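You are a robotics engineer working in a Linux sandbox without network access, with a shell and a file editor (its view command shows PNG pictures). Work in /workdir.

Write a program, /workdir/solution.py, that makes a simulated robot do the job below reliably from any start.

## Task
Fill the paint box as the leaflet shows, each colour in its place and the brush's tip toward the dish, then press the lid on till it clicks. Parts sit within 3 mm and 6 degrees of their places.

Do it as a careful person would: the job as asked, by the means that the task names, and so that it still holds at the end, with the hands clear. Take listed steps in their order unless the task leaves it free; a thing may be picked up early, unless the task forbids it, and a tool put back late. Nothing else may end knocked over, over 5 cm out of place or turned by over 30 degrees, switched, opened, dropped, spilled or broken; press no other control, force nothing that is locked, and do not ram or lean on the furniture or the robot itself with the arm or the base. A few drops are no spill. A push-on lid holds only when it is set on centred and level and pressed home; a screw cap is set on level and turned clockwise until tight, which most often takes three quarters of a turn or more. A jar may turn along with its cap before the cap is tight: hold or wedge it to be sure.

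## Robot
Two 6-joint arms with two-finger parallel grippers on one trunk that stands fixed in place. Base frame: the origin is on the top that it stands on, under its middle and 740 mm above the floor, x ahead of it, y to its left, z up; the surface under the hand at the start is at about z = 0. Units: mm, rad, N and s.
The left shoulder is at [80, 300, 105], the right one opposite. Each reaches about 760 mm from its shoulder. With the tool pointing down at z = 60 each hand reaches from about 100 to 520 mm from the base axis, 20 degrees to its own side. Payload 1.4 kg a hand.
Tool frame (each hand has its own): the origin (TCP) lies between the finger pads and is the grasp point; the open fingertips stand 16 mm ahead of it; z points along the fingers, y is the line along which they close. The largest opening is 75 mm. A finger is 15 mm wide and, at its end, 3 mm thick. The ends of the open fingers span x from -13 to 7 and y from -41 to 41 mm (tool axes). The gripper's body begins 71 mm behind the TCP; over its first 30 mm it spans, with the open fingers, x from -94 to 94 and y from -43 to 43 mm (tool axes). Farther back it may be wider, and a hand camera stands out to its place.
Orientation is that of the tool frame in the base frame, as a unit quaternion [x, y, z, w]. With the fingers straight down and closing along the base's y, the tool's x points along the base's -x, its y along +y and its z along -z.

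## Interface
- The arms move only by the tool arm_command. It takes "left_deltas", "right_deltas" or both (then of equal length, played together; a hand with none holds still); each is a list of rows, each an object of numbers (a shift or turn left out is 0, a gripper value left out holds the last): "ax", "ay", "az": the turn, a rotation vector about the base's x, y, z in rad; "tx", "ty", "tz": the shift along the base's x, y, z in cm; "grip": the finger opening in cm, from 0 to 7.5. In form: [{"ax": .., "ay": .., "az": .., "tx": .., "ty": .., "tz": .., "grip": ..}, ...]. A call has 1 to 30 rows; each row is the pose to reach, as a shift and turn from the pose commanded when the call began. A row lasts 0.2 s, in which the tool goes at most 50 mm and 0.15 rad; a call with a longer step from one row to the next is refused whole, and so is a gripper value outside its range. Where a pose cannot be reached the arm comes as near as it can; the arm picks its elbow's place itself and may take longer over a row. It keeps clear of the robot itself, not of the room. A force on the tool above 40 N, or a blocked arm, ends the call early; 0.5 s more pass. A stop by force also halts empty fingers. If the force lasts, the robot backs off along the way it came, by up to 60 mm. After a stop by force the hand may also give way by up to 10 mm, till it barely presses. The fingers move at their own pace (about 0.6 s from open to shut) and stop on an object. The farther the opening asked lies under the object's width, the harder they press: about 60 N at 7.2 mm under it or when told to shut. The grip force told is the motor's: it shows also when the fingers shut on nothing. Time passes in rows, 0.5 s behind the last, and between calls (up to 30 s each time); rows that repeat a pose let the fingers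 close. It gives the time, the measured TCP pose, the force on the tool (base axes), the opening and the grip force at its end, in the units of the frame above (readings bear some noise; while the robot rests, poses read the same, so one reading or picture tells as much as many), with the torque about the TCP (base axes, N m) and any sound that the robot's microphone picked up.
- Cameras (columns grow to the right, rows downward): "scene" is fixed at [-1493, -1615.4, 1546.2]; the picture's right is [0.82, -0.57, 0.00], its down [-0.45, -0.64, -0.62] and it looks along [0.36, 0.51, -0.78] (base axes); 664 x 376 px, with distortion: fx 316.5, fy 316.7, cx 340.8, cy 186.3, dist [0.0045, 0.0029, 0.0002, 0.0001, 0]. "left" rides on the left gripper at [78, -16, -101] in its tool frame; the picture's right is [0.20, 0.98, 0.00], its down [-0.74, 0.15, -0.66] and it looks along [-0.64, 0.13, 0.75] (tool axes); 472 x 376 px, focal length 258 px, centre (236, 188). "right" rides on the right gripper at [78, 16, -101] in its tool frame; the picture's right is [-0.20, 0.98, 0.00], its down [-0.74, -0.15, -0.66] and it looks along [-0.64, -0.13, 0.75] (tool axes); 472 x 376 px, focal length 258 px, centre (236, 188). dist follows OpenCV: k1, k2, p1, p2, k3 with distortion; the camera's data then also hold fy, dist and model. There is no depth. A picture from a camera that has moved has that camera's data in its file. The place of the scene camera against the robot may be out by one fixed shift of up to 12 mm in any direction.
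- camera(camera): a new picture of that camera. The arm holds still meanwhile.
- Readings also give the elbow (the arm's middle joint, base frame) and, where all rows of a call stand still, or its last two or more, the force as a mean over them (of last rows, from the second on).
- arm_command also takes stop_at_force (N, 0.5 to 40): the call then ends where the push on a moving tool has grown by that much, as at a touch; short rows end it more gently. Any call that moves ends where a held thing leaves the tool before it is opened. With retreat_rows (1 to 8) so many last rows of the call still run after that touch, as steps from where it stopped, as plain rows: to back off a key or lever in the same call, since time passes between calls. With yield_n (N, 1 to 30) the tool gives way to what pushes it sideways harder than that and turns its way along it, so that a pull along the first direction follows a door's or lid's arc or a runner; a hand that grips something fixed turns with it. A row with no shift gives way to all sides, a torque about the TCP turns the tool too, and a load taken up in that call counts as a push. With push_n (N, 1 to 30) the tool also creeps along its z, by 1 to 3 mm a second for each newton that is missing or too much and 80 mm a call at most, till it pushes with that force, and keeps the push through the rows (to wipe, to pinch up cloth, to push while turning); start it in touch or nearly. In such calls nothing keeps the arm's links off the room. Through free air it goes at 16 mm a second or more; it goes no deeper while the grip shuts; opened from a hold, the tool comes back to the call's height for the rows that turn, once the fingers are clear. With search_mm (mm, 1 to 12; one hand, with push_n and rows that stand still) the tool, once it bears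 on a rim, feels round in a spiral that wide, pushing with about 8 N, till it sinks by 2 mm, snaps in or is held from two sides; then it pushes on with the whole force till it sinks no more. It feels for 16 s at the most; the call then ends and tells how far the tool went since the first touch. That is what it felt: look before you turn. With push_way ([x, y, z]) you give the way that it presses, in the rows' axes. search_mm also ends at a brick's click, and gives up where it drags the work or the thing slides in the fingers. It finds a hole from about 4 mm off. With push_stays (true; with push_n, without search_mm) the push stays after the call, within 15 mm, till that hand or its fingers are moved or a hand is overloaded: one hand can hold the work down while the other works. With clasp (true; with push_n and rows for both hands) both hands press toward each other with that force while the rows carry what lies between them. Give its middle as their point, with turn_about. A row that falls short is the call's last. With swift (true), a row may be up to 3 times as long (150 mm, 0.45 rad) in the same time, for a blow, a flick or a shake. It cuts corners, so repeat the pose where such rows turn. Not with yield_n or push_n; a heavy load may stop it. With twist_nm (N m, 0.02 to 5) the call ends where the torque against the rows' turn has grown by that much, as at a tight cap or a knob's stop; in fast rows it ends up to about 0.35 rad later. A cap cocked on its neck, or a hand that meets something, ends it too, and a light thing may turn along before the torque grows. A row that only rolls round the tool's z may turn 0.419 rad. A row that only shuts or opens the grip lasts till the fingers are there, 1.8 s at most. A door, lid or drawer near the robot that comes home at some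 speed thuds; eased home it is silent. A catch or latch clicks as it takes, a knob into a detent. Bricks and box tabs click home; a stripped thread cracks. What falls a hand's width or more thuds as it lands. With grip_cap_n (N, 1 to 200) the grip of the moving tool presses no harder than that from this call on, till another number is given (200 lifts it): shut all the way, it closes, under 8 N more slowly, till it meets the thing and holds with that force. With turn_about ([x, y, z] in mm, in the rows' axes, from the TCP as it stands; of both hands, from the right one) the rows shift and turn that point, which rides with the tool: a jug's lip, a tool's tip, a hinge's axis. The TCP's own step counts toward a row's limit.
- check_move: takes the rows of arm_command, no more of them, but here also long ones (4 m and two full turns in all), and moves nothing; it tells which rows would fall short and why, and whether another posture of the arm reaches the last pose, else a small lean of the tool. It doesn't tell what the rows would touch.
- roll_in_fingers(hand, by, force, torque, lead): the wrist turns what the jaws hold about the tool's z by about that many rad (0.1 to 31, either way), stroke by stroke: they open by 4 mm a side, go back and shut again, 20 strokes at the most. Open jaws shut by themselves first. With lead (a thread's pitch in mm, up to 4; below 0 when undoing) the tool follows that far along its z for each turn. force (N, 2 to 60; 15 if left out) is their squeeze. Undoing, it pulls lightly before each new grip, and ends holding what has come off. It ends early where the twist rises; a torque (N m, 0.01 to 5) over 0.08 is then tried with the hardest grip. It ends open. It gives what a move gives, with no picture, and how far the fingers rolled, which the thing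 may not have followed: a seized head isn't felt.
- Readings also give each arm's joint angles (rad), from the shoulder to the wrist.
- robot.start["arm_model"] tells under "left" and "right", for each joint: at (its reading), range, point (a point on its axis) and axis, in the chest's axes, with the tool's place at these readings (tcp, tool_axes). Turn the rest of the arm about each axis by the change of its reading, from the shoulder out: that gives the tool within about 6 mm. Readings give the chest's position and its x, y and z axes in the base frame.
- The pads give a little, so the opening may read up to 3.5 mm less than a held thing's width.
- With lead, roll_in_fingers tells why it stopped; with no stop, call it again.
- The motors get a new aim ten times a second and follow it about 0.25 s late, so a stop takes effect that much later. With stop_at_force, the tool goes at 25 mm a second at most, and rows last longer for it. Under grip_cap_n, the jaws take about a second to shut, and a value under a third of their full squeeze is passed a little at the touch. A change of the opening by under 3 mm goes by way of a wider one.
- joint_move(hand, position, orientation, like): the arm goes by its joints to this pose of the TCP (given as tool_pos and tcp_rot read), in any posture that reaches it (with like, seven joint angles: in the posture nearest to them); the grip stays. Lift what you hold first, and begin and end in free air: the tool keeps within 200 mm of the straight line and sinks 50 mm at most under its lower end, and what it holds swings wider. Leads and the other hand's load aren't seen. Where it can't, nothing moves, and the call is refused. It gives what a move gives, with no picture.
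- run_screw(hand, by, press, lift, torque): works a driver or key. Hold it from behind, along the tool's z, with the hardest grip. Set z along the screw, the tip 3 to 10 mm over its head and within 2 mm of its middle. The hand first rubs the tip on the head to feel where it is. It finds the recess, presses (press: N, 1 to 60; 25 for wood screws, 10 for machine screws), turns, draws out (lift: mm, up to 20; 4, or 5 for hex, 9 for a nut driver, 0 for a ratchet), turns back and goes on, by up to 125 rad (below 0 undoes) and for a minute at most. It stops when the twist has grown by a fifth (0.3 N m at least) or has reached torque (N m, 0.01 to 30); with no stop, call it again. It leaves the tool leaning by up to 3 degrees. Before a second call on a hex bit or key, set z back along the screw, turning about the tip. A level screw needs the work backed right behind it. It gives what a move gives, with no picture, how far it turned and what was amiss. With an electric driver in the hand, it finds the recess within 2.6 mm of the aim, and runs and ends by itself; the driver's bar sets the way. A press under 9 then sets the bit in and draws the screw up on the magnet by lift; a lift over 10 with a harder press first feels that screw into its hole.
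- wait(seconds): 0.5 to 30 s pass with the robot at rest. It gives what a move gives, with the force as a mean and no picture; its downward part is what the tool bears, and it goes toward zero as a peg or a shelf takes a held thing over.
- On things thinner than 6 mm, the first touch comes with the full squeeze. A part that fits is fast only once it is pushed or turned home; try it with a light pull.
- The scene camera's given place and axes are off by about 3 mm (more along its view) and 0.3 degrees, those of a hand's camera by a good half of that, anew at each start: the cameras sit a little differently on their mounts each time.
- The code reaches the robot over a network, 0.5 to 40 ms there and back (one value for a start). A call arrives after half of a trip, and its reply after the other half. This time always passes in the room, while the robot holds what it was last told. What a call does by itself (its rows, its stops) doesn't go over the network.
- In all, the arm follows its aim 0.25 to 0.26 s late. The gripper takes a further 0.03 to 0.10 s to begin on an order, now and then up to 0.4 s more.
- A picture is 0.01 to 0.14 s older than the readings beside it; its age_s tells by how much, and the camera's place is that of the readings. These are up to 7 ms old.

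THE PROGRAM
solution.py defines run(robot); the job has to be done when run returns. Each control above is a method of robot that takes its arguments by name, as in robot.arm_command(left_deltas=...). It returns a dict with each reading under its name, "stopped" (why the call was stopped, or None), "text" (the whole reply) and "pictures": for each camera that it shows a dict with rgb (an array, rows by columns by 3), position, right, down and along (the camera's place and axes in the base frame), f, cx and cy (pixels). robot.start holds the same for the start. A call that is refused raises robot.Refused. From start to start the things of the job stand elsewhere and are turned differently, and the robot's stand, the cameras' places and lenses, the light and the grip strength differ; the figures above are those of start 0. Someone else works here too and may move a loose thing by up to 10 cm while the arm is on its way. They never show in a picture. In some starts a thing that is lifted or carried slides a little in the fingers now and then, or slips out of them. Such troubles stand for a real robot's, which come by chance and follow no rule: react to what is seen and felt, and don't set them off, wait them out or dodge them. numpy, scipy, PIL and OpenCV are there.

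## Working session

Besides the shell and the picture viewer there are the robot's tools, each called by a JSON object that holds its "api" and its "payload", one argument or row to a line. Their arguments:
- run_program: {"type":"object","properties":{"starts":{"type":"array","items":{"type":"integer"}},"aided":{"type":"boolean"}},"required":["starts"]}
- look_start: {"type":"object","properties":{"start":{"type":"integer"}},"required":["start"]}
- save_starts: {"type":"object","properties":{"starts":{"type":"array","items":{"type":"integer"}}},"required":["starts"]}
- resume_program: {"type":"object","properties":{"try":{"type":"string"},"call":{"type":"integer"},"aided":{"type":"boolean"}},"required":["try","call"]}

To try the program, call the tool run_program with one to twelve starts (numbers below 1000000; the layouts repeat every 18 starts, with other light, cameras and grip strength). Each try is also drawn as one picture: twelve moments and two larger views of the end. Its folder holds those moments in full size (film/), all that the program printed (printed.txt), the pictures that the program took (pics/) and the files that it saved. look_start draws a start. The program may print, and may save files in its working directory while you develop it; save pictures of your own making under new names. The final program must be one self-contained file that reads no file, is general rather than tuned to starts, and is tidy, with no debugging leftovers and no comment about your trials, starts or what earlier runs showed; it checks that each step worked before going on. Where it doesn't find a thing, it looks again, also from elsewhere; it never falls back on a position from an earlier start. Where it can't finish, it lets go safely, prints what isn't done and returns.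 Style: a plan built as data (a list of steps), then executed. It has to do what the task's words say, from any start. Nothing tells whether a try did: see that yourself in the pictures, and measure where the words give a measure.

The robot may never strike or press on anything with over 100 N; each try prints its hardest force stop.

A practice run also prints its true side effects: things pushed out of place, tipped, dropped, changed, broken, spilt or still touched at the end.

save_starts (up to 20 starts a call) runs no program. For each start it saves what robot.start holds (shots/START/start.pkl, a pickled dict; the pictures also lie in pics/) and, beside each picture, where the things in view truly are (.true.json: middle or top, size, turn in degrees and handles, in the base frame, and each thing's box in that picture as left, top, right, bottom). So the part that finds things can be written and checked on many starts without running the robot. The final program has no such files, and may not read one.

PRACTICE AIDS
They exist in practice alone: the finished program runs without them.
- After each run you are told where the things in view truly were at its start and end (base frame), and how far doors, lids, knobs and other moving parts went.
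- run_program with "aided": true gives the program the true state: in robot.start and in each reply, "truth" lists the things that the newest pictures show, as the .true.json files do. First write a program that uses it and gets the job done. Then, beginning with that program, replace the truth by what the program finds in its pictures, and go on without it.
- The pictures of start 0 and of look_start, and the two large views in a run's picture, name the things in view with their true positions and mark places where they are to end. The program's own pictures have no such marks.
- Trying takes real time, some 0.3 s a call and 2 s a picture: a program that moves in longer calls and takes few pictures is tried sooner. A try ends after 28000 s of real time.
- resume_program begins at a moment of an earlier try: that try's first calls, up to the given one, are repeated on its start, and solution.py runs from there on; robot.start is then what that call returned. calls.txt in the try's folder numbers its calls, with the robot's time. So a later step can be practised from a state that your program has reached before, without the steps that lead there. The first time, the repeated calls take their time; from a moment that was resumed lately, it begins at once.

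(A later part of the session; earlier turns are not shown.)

View /tmp/a.png

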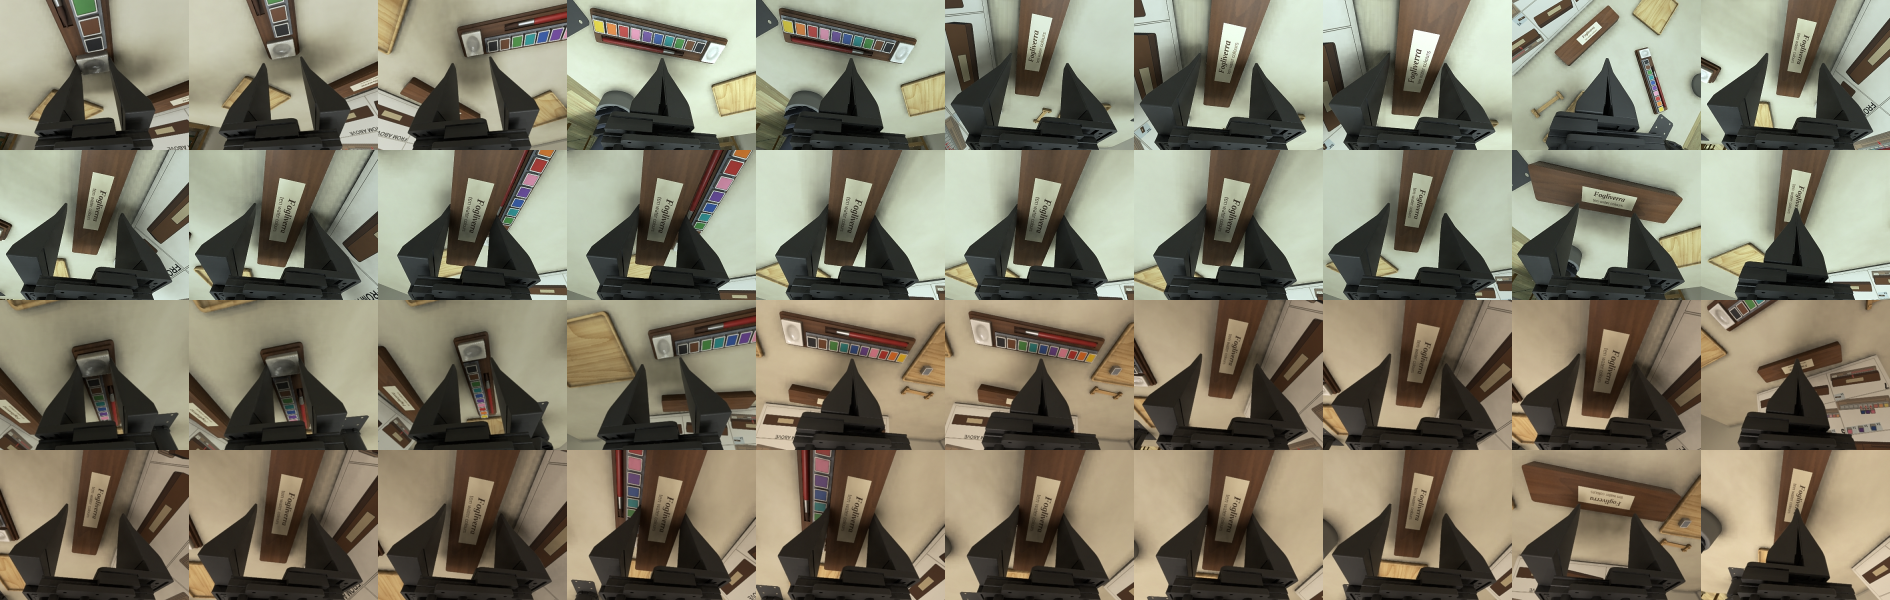

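View /tmp/b.png

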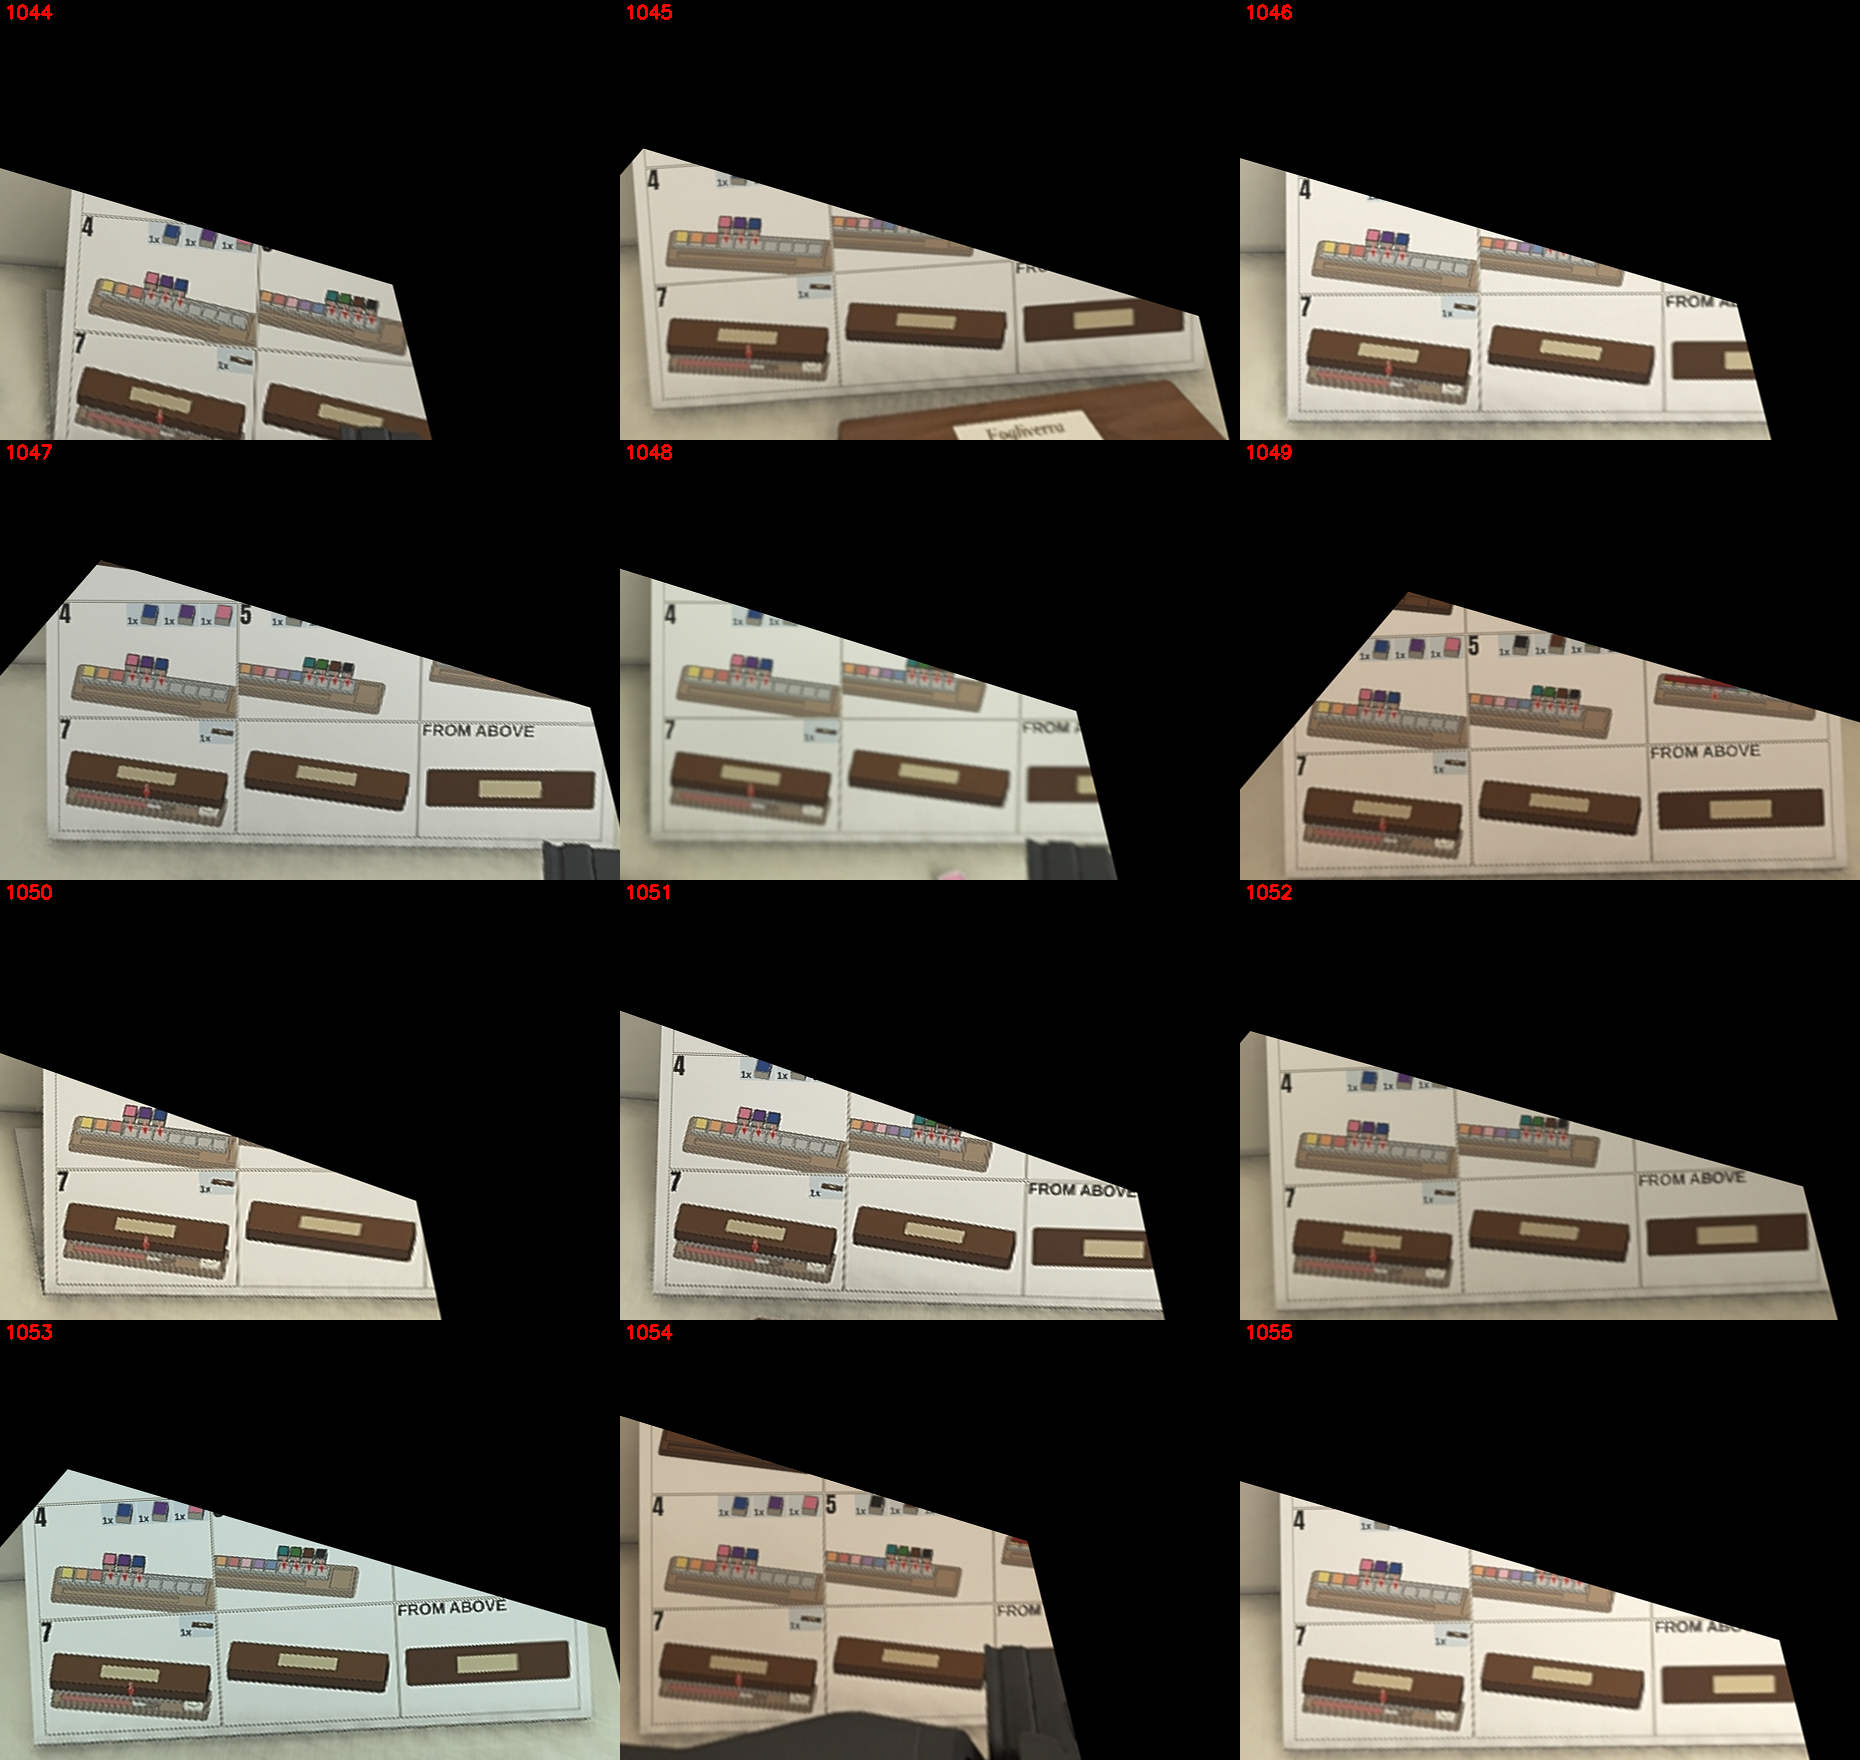

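```bash
cd /workdir && cmp solution.py runs/045_start1044/solution.py && echo same
```

```text
same
```

{"api": "run_program", "payload": {
  "starts": [1056,1057,1058,1059,1060,1061,1062,1063,1064,1065,1066,1067]
}}

```text
start 1056: the program ran to its end; ended at 1232 s after 982 calls; force stops 0; side effects: none; picture: runs/050_start1056/film.png
truly, at the start (base frame, mm): paint box middle [244.0, 245.0, 5.0], turned -90.0 degrees; pan rail middle [348.0, 259.0, 4.0], turned -98.0 degrees; black paint pan middle [333.0, 440.0, 6.0], turned 105.0 degrees; paint brush middle [435.0, 451.0, 13.0], turned -83.0 degrees; paint box lid middle [425.0, 216.0, 10.0], turned -90.0 degrees; paint box leaflet middle [589.0, 237.0, 133.0], turned -90.0 degrees; brush rest middle [433.0, 473.0, 6.0], turned -83.0 degrees; paint pan tray middle [249.0, 490.0, 6.0], turned -90.0 degrees; paint pan tray middle [249.0, 0.0, 6.0], turned -90.0 degrees
truly, at the end (base frame, mm): paint box middle [239.0, 247.0, 5.0], turned -89.0 degrees; paint box lid middle [239.0, 247.0, 15.0], turned 91.0 degrees; grey paint pan middle [276.0, 440.0, 10.0], turned -83.0 degrees; paint pan tray middle [249.0, 490.0, 6.0], turned -90.0 degrees; brush rest middle [432.0, 472.0, 6.0], turned -83.0 degrees; paint pan tray middle [249.0, 0.0, 6.0], turned -90.0 degrees; paint box leaflet middle [589.0, 237.0, 133.0], turned -90.0 degrees
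Trying again, as the rail is not where it was.
Trying again, as the blue pan does not lie flat in its place.
Trying again, as the dish is not between the fingers.
Trying again, as the dish is not between the fingers.
The paint box is filled and its lid has clicked shut.

start 1057: the program ran to its end; ended at 1181 s after 962 calls; force stops 0; side effects: none; picture: runs/050_start1057/film.png
truly, at the start (base frame, mm): paint box middle [254.0, 160.0, 5.0], turned -75.0 degrees; pan rail middle [379.0, 160.0, 4.0], turned -90.0 degrees; red paint pan middle [381.0, 429.0, 6.0], turned 39.0 degrees; blue paint pan middle [376.0, 389.0, 6.0], turned -179.0 degrees; black paint pan middle [479.0, 365.0, 6.0], turned -56.0 degrees; mixing dish middle [556.0, -85.0, 6.0], turned 85.0 degrees; paint brush middle [427.0, 382.0, 13.0], turned -98.0 degrees; paint box lid middle [459.0, 145.0, 10.0], turned -90.0 degrees; grey paint pan middle [326.0, 340.0, 10.0], turned -83.0 degrees; brush rest middle [430.0, 404.0, 6.0], turned -98.0 degrees; paint pan tray middle [299.0, 390.0, 6.0], turned -90.0 degrees; paint box leaflet middle [607.0, 188.0, 133.0], turned -89.0 degrees; paint pan tray middle [338.0, -104.0, 6.0], turned -107.0 degrees
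truly, at the end (base frame, mm): paint box lid middle [247.0, 172.0, 15.0], turned 106.0 degrees; paint pan tray middle [299.0, 390.0, 6.0], turned -90.0 degrees; paint pan tray middle [338.0, -104.0, 6.0], turned -107.0 degrees
Trying again, as the red pan does not lie flat in its place.
Trying again, as the dish does not go into its place.
The paint box is filled and its lid has clicked shut.

start 1058: the program ran to its end; ended at 1108 s after 896 calls; force stops 0; side effects: none; picture: runs/050_start1058/film.png
truly, at the start (base frame, mm): paint box middle [290.0, 30.0, 5.0], turned -89.0 degrees; pan rail middle [376.0, 41.0, 4.0], turned -93.0 degrees; yellow paint pan middle [478.0, 202.0, 6.0], turned 164.0 degrees; orange paint pan middle [362.0, -230.0, 6.0], turned -141.0 degrees; green paint pan middle [396.0, -146.0, 6.0], turned -66.0 degrees; brown paint pan middle [342.0, -364.0, 6.0], turned -95.0 degrees; black paint pan middle [362.0, 214.0, 6.0], turned 162.0 degrees; mixing dish middle [457.0, -174.0, 6.0], turned -147.0 degrees; paint brush middle [443.0, 306.0, 13.0], turned -87.0 degrees; paint box lid middle [456.0, 43.0, 10.0], turned -87.0 degrees; brush rest middle [442.0, 328.0, 6.0], turned -87.0 degrees; paint pan tray middle [284.0, 288.0, 6.0], turned -62.0 degrees; paint pan tray middle [277.0, -223.0, 6.0], turned -83.0 degrees; paint box leaflet middle [618.0, 59.0, 133.0], turned -87.0 degrees
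truly, at the end (base frame, mm): paint box middle [290.0, 33.0, 5.0], turned -89.0 degrees; paint box lid middle [290.0, 33.0, 15.0], turned -89.0 degrees; paint pan tray middle [283.0, 288.0, 6.0], turned -62.0 degrees; paint pan tray middle [277.0, -223.0, 6.0], turned -83.0 degrees; brush rest middle [440.0, 328.0, 6.0], turned -87.0 degrees
Trying again, as the teal pan is not where it was.
Trying again, as the fingers do not get down beside the black pan.
The paint box is filled and its lid has clicked shut.

start 1059: the program ran to its end; ended at 908 s after 749 calls; force stops 0; side effects: none; picture: runs/050_start1059/film.png
truly, at the start (base frame, mm): paint box middle [310.0, 226.0, 5.0], turned -88.0 degrees; pan rail middle [379.0, 260.0, 4.0], turned -90.0 degrees; blue paint pan middle [406.0, 350.0, 6.0], turned 160.0 degrees; teal paint pan middle [424.0, 523.0, 6.0], turned 173.0 degrees; paint brush middle [473.0, 410.0, 13.0], turned -82.0 degrees; paint box lid middle [450.0, 185.0, 10.0], turned -97.0 degrees; brush rest middle [470.0, 432.0, 6.0], turned -82.0 degrees; paint box leaflet middle [617.0, 198.0, 133.0], turned -89.0 degrees; paint pan tray middle [187.0, 499.0, 6.0], turned -75.0 degrees; paint pan tray middle [272.0, -26.0, 6.0], turned -71.0 degrees
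truly, at the end (base frame, mm): paint box middle [306.0, 228.0, 5.0], turned -88.0 degrees; paint box lid middle [306.0, 228.0, 15.0], turned 92.0 degrees; paint pan tray middle [187.0, 499.0, 6.0], turned -75.0 degrees; brush rest middle [469.0, 432.0, 6.0], turned -82.0 degrees; paint pan tray middle [272.0, -26.0, 6.0], turned -71.0 degrees
The paint box is filled and its lid has clicked shut.

start 1060: the program ran to its end; ended at 994 s after 801 calls; force stops 0; side effects: none; picture: runs/050_start1060/film.png
truly, at the start (base frame, mm): paint box middle [307.0, 52.0, 5.0], turned -87.0 degrees; pan rail middle [379.0, 60.0, 4.0], turned -90.0 degrees; orange paint pan middle [493.0, -185.0, 6.0], turned -21.0 degrees; purple paint pan middle [443.0, -118.0, 6.0], turned -63.0 degrees; blue paint pan middle [420.0, 410.0, 6.0], turned -71.0 degrees; green paint pan middle [432.0, -199.0, 6.0], turned 36.0 degrees; black paint pan middle [386.0, 228.0, 6.0], turned -154.0 degrees; mixing dish middle [141.0, -28.0, 6.0], turned -137.0 degrees; paint brush middle [457.0, 259.0, 13.0], turned -122.0 degrees; paint box lid middle [436.0, 50.0, 10.0], turned -90.0 degrees; brush rest middle [468.0, 278.0, 6.0], turned -122.0 degrees; paint pan tray middle [299.0, 290.0, 6.0], turned -90.0 degrees; paint pan tray middle [299.0, -200.0, 6.0], turned -90.0 degrees; paint box leaflet middle [637.0, 25.0, 133.0], turned -90.0 degrees
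truly, at the end (base frame, mm): paint box middle [304.0, 54.0, 5.0], turned -87.0 degrees; paint box lid middle [304.0, 54.0, 15.0], turned -87.0 degrees; paint pan tray middle [299.0, 290.0, 6.0], turned -90.0 degrees; paint pan tray middle [299.0, -200.0, 6.0], turned -90.0 degrees
The paint box is filled and its lid has clicked shut.

start 1061: the program ran to its end; ended at 1144 s after 934 calls; force stops 0; side effects: none; picture: runs/050_start1061/film.png
truly, at the start (base frame, mm): paint box middle [294.0, 145.0, 5.0], turned -90.0 degrees; pan rail middle [363.0, 136.0, 4.0], turned -91.0 degrees; blue paint pan middle [398.0, 272.0, 6.0], turned -155.0 degrees; teal paint pan middle [512.0, 154.0, 6.0], turned -99.0 degrees; green paint pan middle [436.0, -116.0, 6.0], turned 75.0 degrees; paint brush middle [442.0, 380.0, 13.0], turned -102.0 degrees; paint box lid middle [459.0, 145.0, 10.0], turned -90.0 degrees; grey paint pan middle [326.0, 340.0, 10.0], turned -83.0 degrees; brush rest middle [446.0, 401.0, 6.0], turned -102.0 degrees; paint pan tray middle [299.0, 390.0, 6.0], turned -90.0 degrees; paint pan tray middle [294.0, -129.0, 6.0], turned -86.0 degrees; paint box leaflet middle [637.0, 114.0, 133.0], turned -91.0 degrees
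truly, at the end (base frame, mm): paint box middle [291.0, 145.0, 5.0], turned -90.0 degrees; paint box lid middle [291.0, 145.0, 15.0], turned 90.0 degrees; paint pan tray middle [299.0, 390.0, 6.0], turned -90.0 degrees; grey paint pan middle [326.0, 340.0, 10.0], turned -83.0 degrees; brush rest middle [446.0, 401.0, 6.0], turned -102.0 degrees; paint pan tray middle [294.0, -129.0, 6.0], turned -86.0 degrees
Trying again, as the purple pan does not lie flat in its place.
Trying again, as the brush is not where it was.
The paint box is filled and its lid has clicked shut.

start 1062: the program ran to its end; ended at 1130 s after 888 calls; force stops 0; side effects: none; picture: runs/050_start1062/film.png
truly, at the start (base frame, mm): paint box middle [194.0, 157.0, 5.0], turned 171.0 degrees; pan rail middle [373.0, 118.0, 4.0], turned -79.0 degrees; teal paint pan middle [375.0, 545.0, 6.0], turned -7.0 degrees; brown paint pan middle [404.0, -136.0, 6.0], turned -139.0 degrees; black paint pan middle [565.0, 306.0, 6.0], turned -53.0 degrees; mixing dish middle [433.0, -52.0, 6.0], turned -105.0 degrees; paint brush middle [423.0, 347.0, 13.0], turned -84.0 degrees; paint box lid middle [455.0, 120.0, 10.0], turned -87.0 degrees; grey paint pan middle [326.0, 340.0, 10.0], turned -83.0 degrees; brush rest middle [421.0, 369.0, 6.0], turned -84.0 degrees; paint pan tray middle [299.0, 390.0, 6.0], turned -90.0 degrees; paint pan tray middle [200.0, -96.0, 6.0], turned -90.0 degrees; paint box leaflet middle [607.0, 33.0, 133.0], turned -91.0 degrees
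truly, at the end (base frame, mm): paint box lid middle [189.0, 141.0, 15.0], turned 0.0 degrees; paint pan tray middle [299.0, 390.0, 6.0], turned -90.0 degrees; grey paint pan middle [326.0, 340.0, 10.0], turned -83.0 degrees; brush rest middle [421.0, 369.0, 6.0], turned -84.0 degrees; paint pan tray middle [197.0, -99.0, 6.0], turned -90.0 degrees
Trying again, as the orange pan is not where it was.
Trying again, as the orange pan is not where it was.
The paint box is filled and its lid has clicked shut.

start 1063: the program ran to its end; ended at 881 s after 741 calls; force stops 0; side effects: none; picture: runs/050_start1063/film.png
truly, at the start (base frame, mm): paint box middle [262.0, 144.0, 5.0], turned -83.0 degrees; pan rail middle [372.0, 140.0, 4.0], turned -89.0 degrees; red paint pan middle [324.0, 376.0, 10.0], turned 173.0 degrees; blue paint pan middle [411.0, 316.0, 6.0], turned 104.0 degrees; teal paint pan middle [383.0, 273.0, 6.0], turned -64.0 degrees; brown paint pan middle [432.0, 133.0, 6.0], turned -34.0 degrees; black paint pan middle [463.0, 510.0, 6.0], turned 86.0 degrees; paint brush middle [472.0, 362.0, 13.0], turned -89.0 degrees; paint box lid middle [497.0, 99.0, 10.0], turned -87.0 degrees; brush rest middle [472.0, 384.0, 6.0], turned -89.0 degrees; paint pan tray middle [277.0, 378.0, 6.0], turned -90.0 degrees; paint pan tray middle [299.0, -100.0, 6.0], turned -90.0 degrees; paint box leaflet middle [643.0, 145.0, 133.0], turned -90.0 degrees
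truly, at the end (base frame, mm): paint box lid middle [257.0, 153.0, 15.0], turned -83.0 degrees; paint pan tray middle [277.0, 378.0, 6.0], turned -90.0 degrees; paint pan tray middle [299.0, -100.0, 6.0], turned -90.0 degrees
Trying again, as the rail is not where it was.
The paint box is filled and its lid has clicked shut.

start 1064: the program ran to its end; ended at 1168 s after 941 calls; force stops 0; side effects: none; picture: runs/050_start1064/film.png
truly, at the start (base frame, mm): paint box middle [234.0, 186.0, 5.0], turned 6.0 degrees; pan rail middle [500.0, 357.0, 4.0], turned -89.0 degrees; mixing dish middle [380.0, 107.0, 6.0], turned -72.0 degrees; paint brush middle [421.0, 332.0, 13.0], turned -90.0 degrees; paint box lid middle [468.0, 88.0, 10.0], turned 80.0 degrees; brush rest middle [421.0, 354.0, 6.0], turned -90.0 degrees; grey paint pan middle [326.0, 340.0, 10.0], turned -83.0 degrees; paint pan tray middle [299.0, 390.0, 6.0], turned -90.0 degrees; paint pan tray middle [299.0, -100.0, 6.0], turned -90.0 degrees; paint box leaflet middle [634.0, 92.0, 133.0], turned -91.0 degrees
truly, at the end (base frame, mm): paint box lid middle [221.0, 190.0, 15.0], turned -175.0 degrees; paint pan tray middle [299.0, 390.0, 6.0], turned -90.0 degrees; grey paint pan middle [326.0, 340.0, 10.0], turned -83.0 degrees; brush rest middle [420.0, 354.0, 6.0], turned -91.0 degrees; paint pan tray middle [299.0, -100.0, 6.0], turned -90.0 degrees
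Trying again, as the yellow pan is not where it was.
Trying again, as the right arm was stopped on its way.
The paint box is filled and its lid has clicked shut.

start 1065: the program ran to its end; ended at 1048 s after 853 calls; force stops 0; side effects: none; picture: runs/050_start1065/film.png
truly, at the start (base frame, mm): paint box middle [241.0, 189.0, 5.0], turned 85.0 degrees; pan rail middle [334.0, 154.0, 4.0], turned -91.0 degrees; yellow paint pan middle [456.0, 289.0, 6.0], turned -26.0 degrees; red paint pan middle [394.0, 481.0, 6.0], turned -48.0 degrees; teal paint pan middle [106.0, 471.0, 6.0], turned -115.0 degrees; mixing dish middle [377.0, -73.0, 6.0], turned 123.0 degrees; paint brush middle [393.0, 352.0, 13.0], turned -94.0 degrees; paint box lid middle [415.0, 107.0, 10.0], turned -87.0 degrees; brush rest middle [394.0, 374.0, 6.0], turned -94.0 degrees; paint box leaflet middle [593.0, 195.0, 133.0], turned -90.0 degrees; paint pan tray middle [249.0, 440.0, 6.0], turned -90.0 degrees; paint pan tray middle [249.0, -50.0, 6.0], turned -90.0 degrees
truly, at the end (base frame, mm): paint box middle [233.0, 221.0, 5.0], turned 86.0 degrees; paint box lid middle [233.0, 221.0, 15.0], turned -94.0 degrees; grey paint pan middle [276.0, 390.0, 10.0], turned -83.0 degrees; paint pan tray middle [249.0, 440.0, 6.0], turned -90.0 degrees; brush rest middle [394.0, 374.0, 6.0], turned -94.0 degrees; paint pan tray middle [249.0, -50.0, 6.0], turned -90.0 degrees; paint box leaflet middle [593.0, 195.0, 133.0], turned -90.0 degrees
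Trying again, as the box is not where it was.
Trying again, as the purple pan has slid in the fingers.
The paint box is filled and its lid has clicked shut.

start 1066: the program ran to its end; ended at 1152 s after 941 calls; force stops 0; side effects: none; picture: runs/050_start1066/film.png
truly, at the start (base frame, mm): paint box middle [254.0, 74.0, 5.0], turned -90.0 degrees; pan rail middle [313.0, 132.0, 4.0], turned -90.0 degrees; yellow paint pan middle [413.0, 466.0, 6.0], turned 125.0 degrees; pink paint pan middle [465.0, 88.0, 6.0], turned 15.0 degrees; teal paint pan middle [385.0, 196.0, 6.0], turned 33.0 degrees; black paint pan middle [362.0, 343.0, 6.0], turned -80.0 degrees; mixing dish middle [153.0, 70.0, 6.0], turned -28.0 degrees; paint brush middle [440.0, 263.0, 13.0], turned -102.0 degrees; paint box lid middle [396.0, 44.0, 10.0], turned 85.0 degrees; brush rest middle [444.0, 284.0, 6.0], turned -102.0 degrees; paint pan tray middle [249.0, 340.0, 6.0], turned -90.0 degrees; paint pan tray middle [262.0, -166.0, 6.0], turned -81.0 degrees; paint box leaflet middle [593.0, 92.0, 133.0], turned -89.0 degrees
truly, at the end (base frame, mm): paint box lid middle [252.0, 78.0, 15.0], turned 91.0 degrees; paint pan tray middle [249.0, 340.0, 6.0], turned -90.0 degrees; paint pan tray middle [262.0, -166.0, 6.0], turned -81.0 degrees; brush rest middle [444.0, 284.0, 6.0], turned -101.0 degrees
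Trying again, as the purple pan does not lie flat in its place.
Trying again, as the green pan has slid in the fingers.
The paint box is filled and its lid has clicked shut.

start 1067: the program ran to its end; ended at 1026 s after 848 calls; force stops 0; side effects: none; picture: runs/050_start1067/film.png
truly, at the start (base frame, mm): paint box middle [294.0, 145.0, 5.0], turned -90.0 degrees; pan rail middle [381.0, 187.0, 4.0], turned -91.0 degrees; yellow paint pan middle [385.0, 511.0, 6.0], turned 148.0 degrees; purple paint pan middle [502.0, -104.0, 6.0], turned -95.0 degrees; black paint pan middle [427.0, 297.0, 6.0], turned 170.0 degrees; mixing dish middle [214.0, 123.0, 6.0], turned 155.0 degrees; paint brush middle [432.0, 400.0, 13.0], turned -75.0 degrees; paint box lid middle [466.0, 135.0, 10.0], turned -83.0 degrees; grey paint pan middle [326.0, 340.0, 10.0], turned -83.0 degrees; brush rest middle [426.0, 421.0, 6.0], turned -75.0 degrees; paint pan tray middle [299.0, 390.0, 6.0], turned -90.0 degrees; paint pan tray middle [299.0, -100.0, 6.0], turned -90.0 degrees; paint box leaflet middle [650.0, 256.0, 133.0], turned -91.0 degrees
truly, at the end (base frame, mm): paint box middle [292.0, 149.0, 5.0], turned -90.0 degrees; paint box lid middle [292.0, 149.0, 15.0], turned -90.0 degrees; paint pan tray middle [299.0, 390.0, 6.0], turned -90.0 degrees; grey paint pan middle [326.0, 340.0, 10.0], turned -83.0 degrees; brush rest middle [426.0, 421.0, 6.0], turned -75.0 degrees; paint pan tray middle [299.0, -100.0, 6.0], turned -90.0 degrees
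Trying again, as the right arm was stopped on its way.
The orange pan has slipped out of the fingers.
Trying again, as the left arm was stopped on its way.
The paint box is filled and its lid has clicked shut.
```

```bash
cd /workdir && rm -f /tmp/a.png && python3 dev/filled.py 050 && ls -la /tmp/a.png && cmp solution.py runs/050_start1067/solution.py && echo same; cat runs/045_*/printed.txt runs/050_*/printed.txt | sed -E 's/(yellow|orange|red|pink|purple|blue|teal|green|brown|black) pan/pan/' | sort | uniq -c | sort -rn; grep -l slipped runs/045_*/printed.txt runs/050_*/printed.txt
```

```text
-rw-r--r-- 1 agent agent 3405153 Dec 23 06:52 /tmp/a.png
same
     24 The paint box is filled and its lid has clicked shut.
     11 Trying again, as the pan is not where it was.
      8 Trying again, as the pan does not lie flat in its place.
      6 Trying again, as the left arm was stopped on its way.
      4 Trying again, as the pan has slid in the fingers.
      3 Trying again, as the rail is not where it was.
      3 The lid has slipped out of the fingers.
      2 Trying again, as the right arm was stopped on its way.
      2 Trying again, as the pan is not between the fingers.
      2 Trying again, as the dish is not between the fingers.
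      2 The pan has slipped out of the fingers.
      1 Trying again, as the fingers do not get down beside the pan.
      1 Trying again, as the dish is not where it was.
      1 Trying again, as the dish does not go into its place.
      1 Trying again, as the brush is not where it was.
      1 Trying again, as the brush is not between the fingers.
      1 Trying again, as the box is not where it was.
      1 The rail has slipped out of the fingers.
runs/045_start1045/printed.txt
runs/045_start1053/printed.txt
runs/045_start1054/printed.txt
runs/050_start1067/printed.txt
```

View /tmp/a.png

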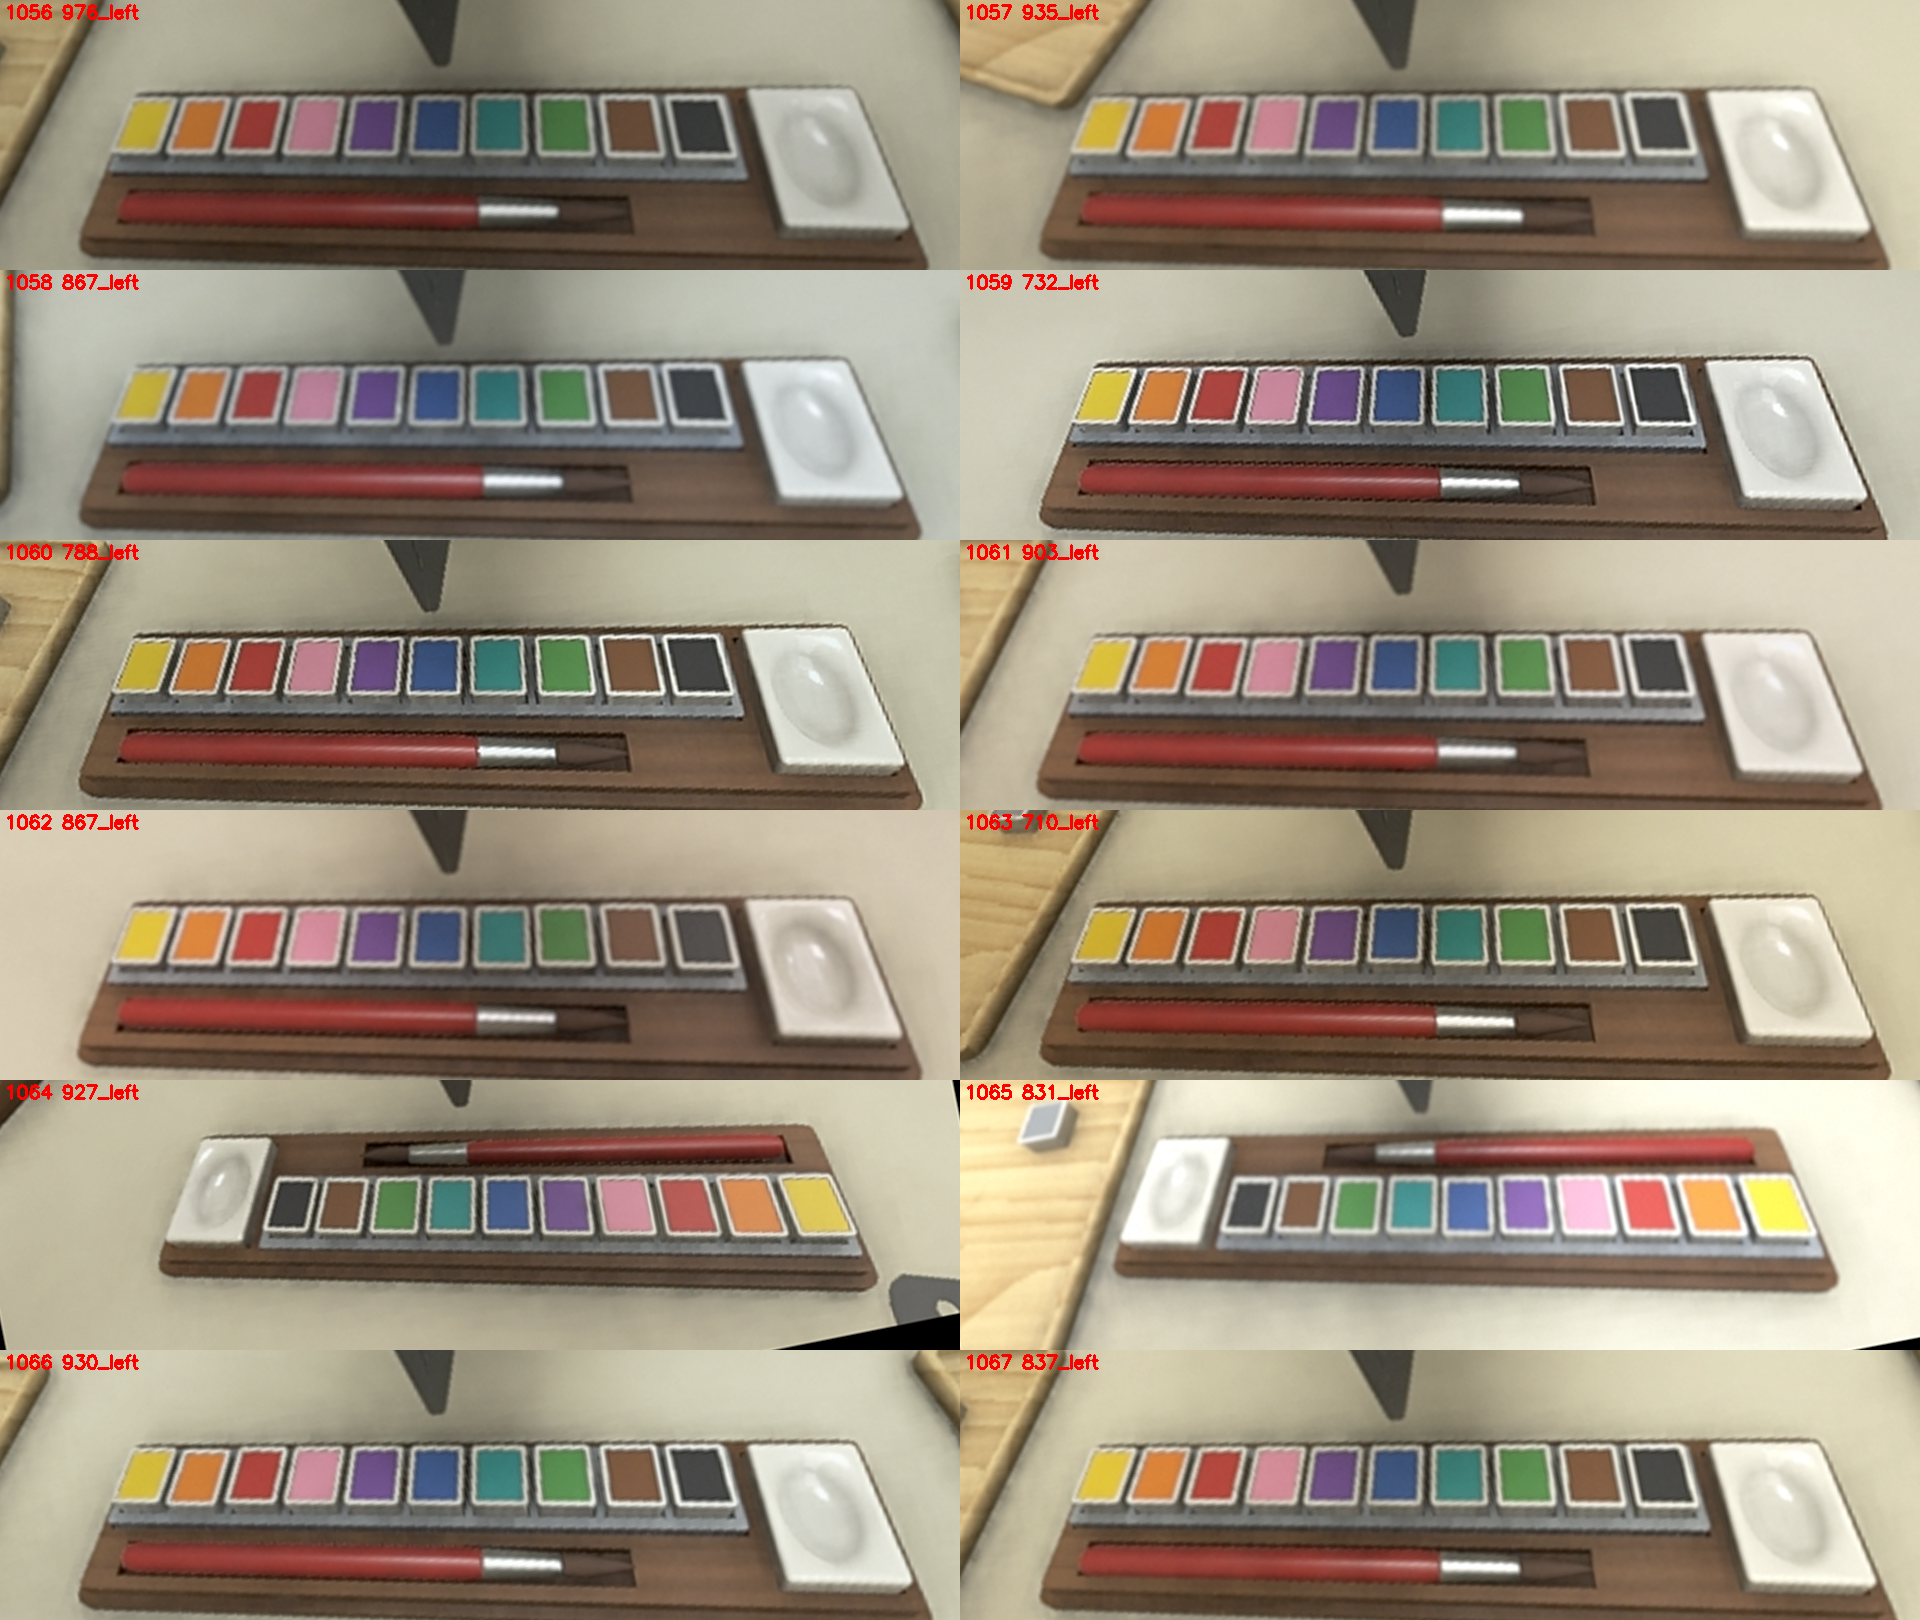

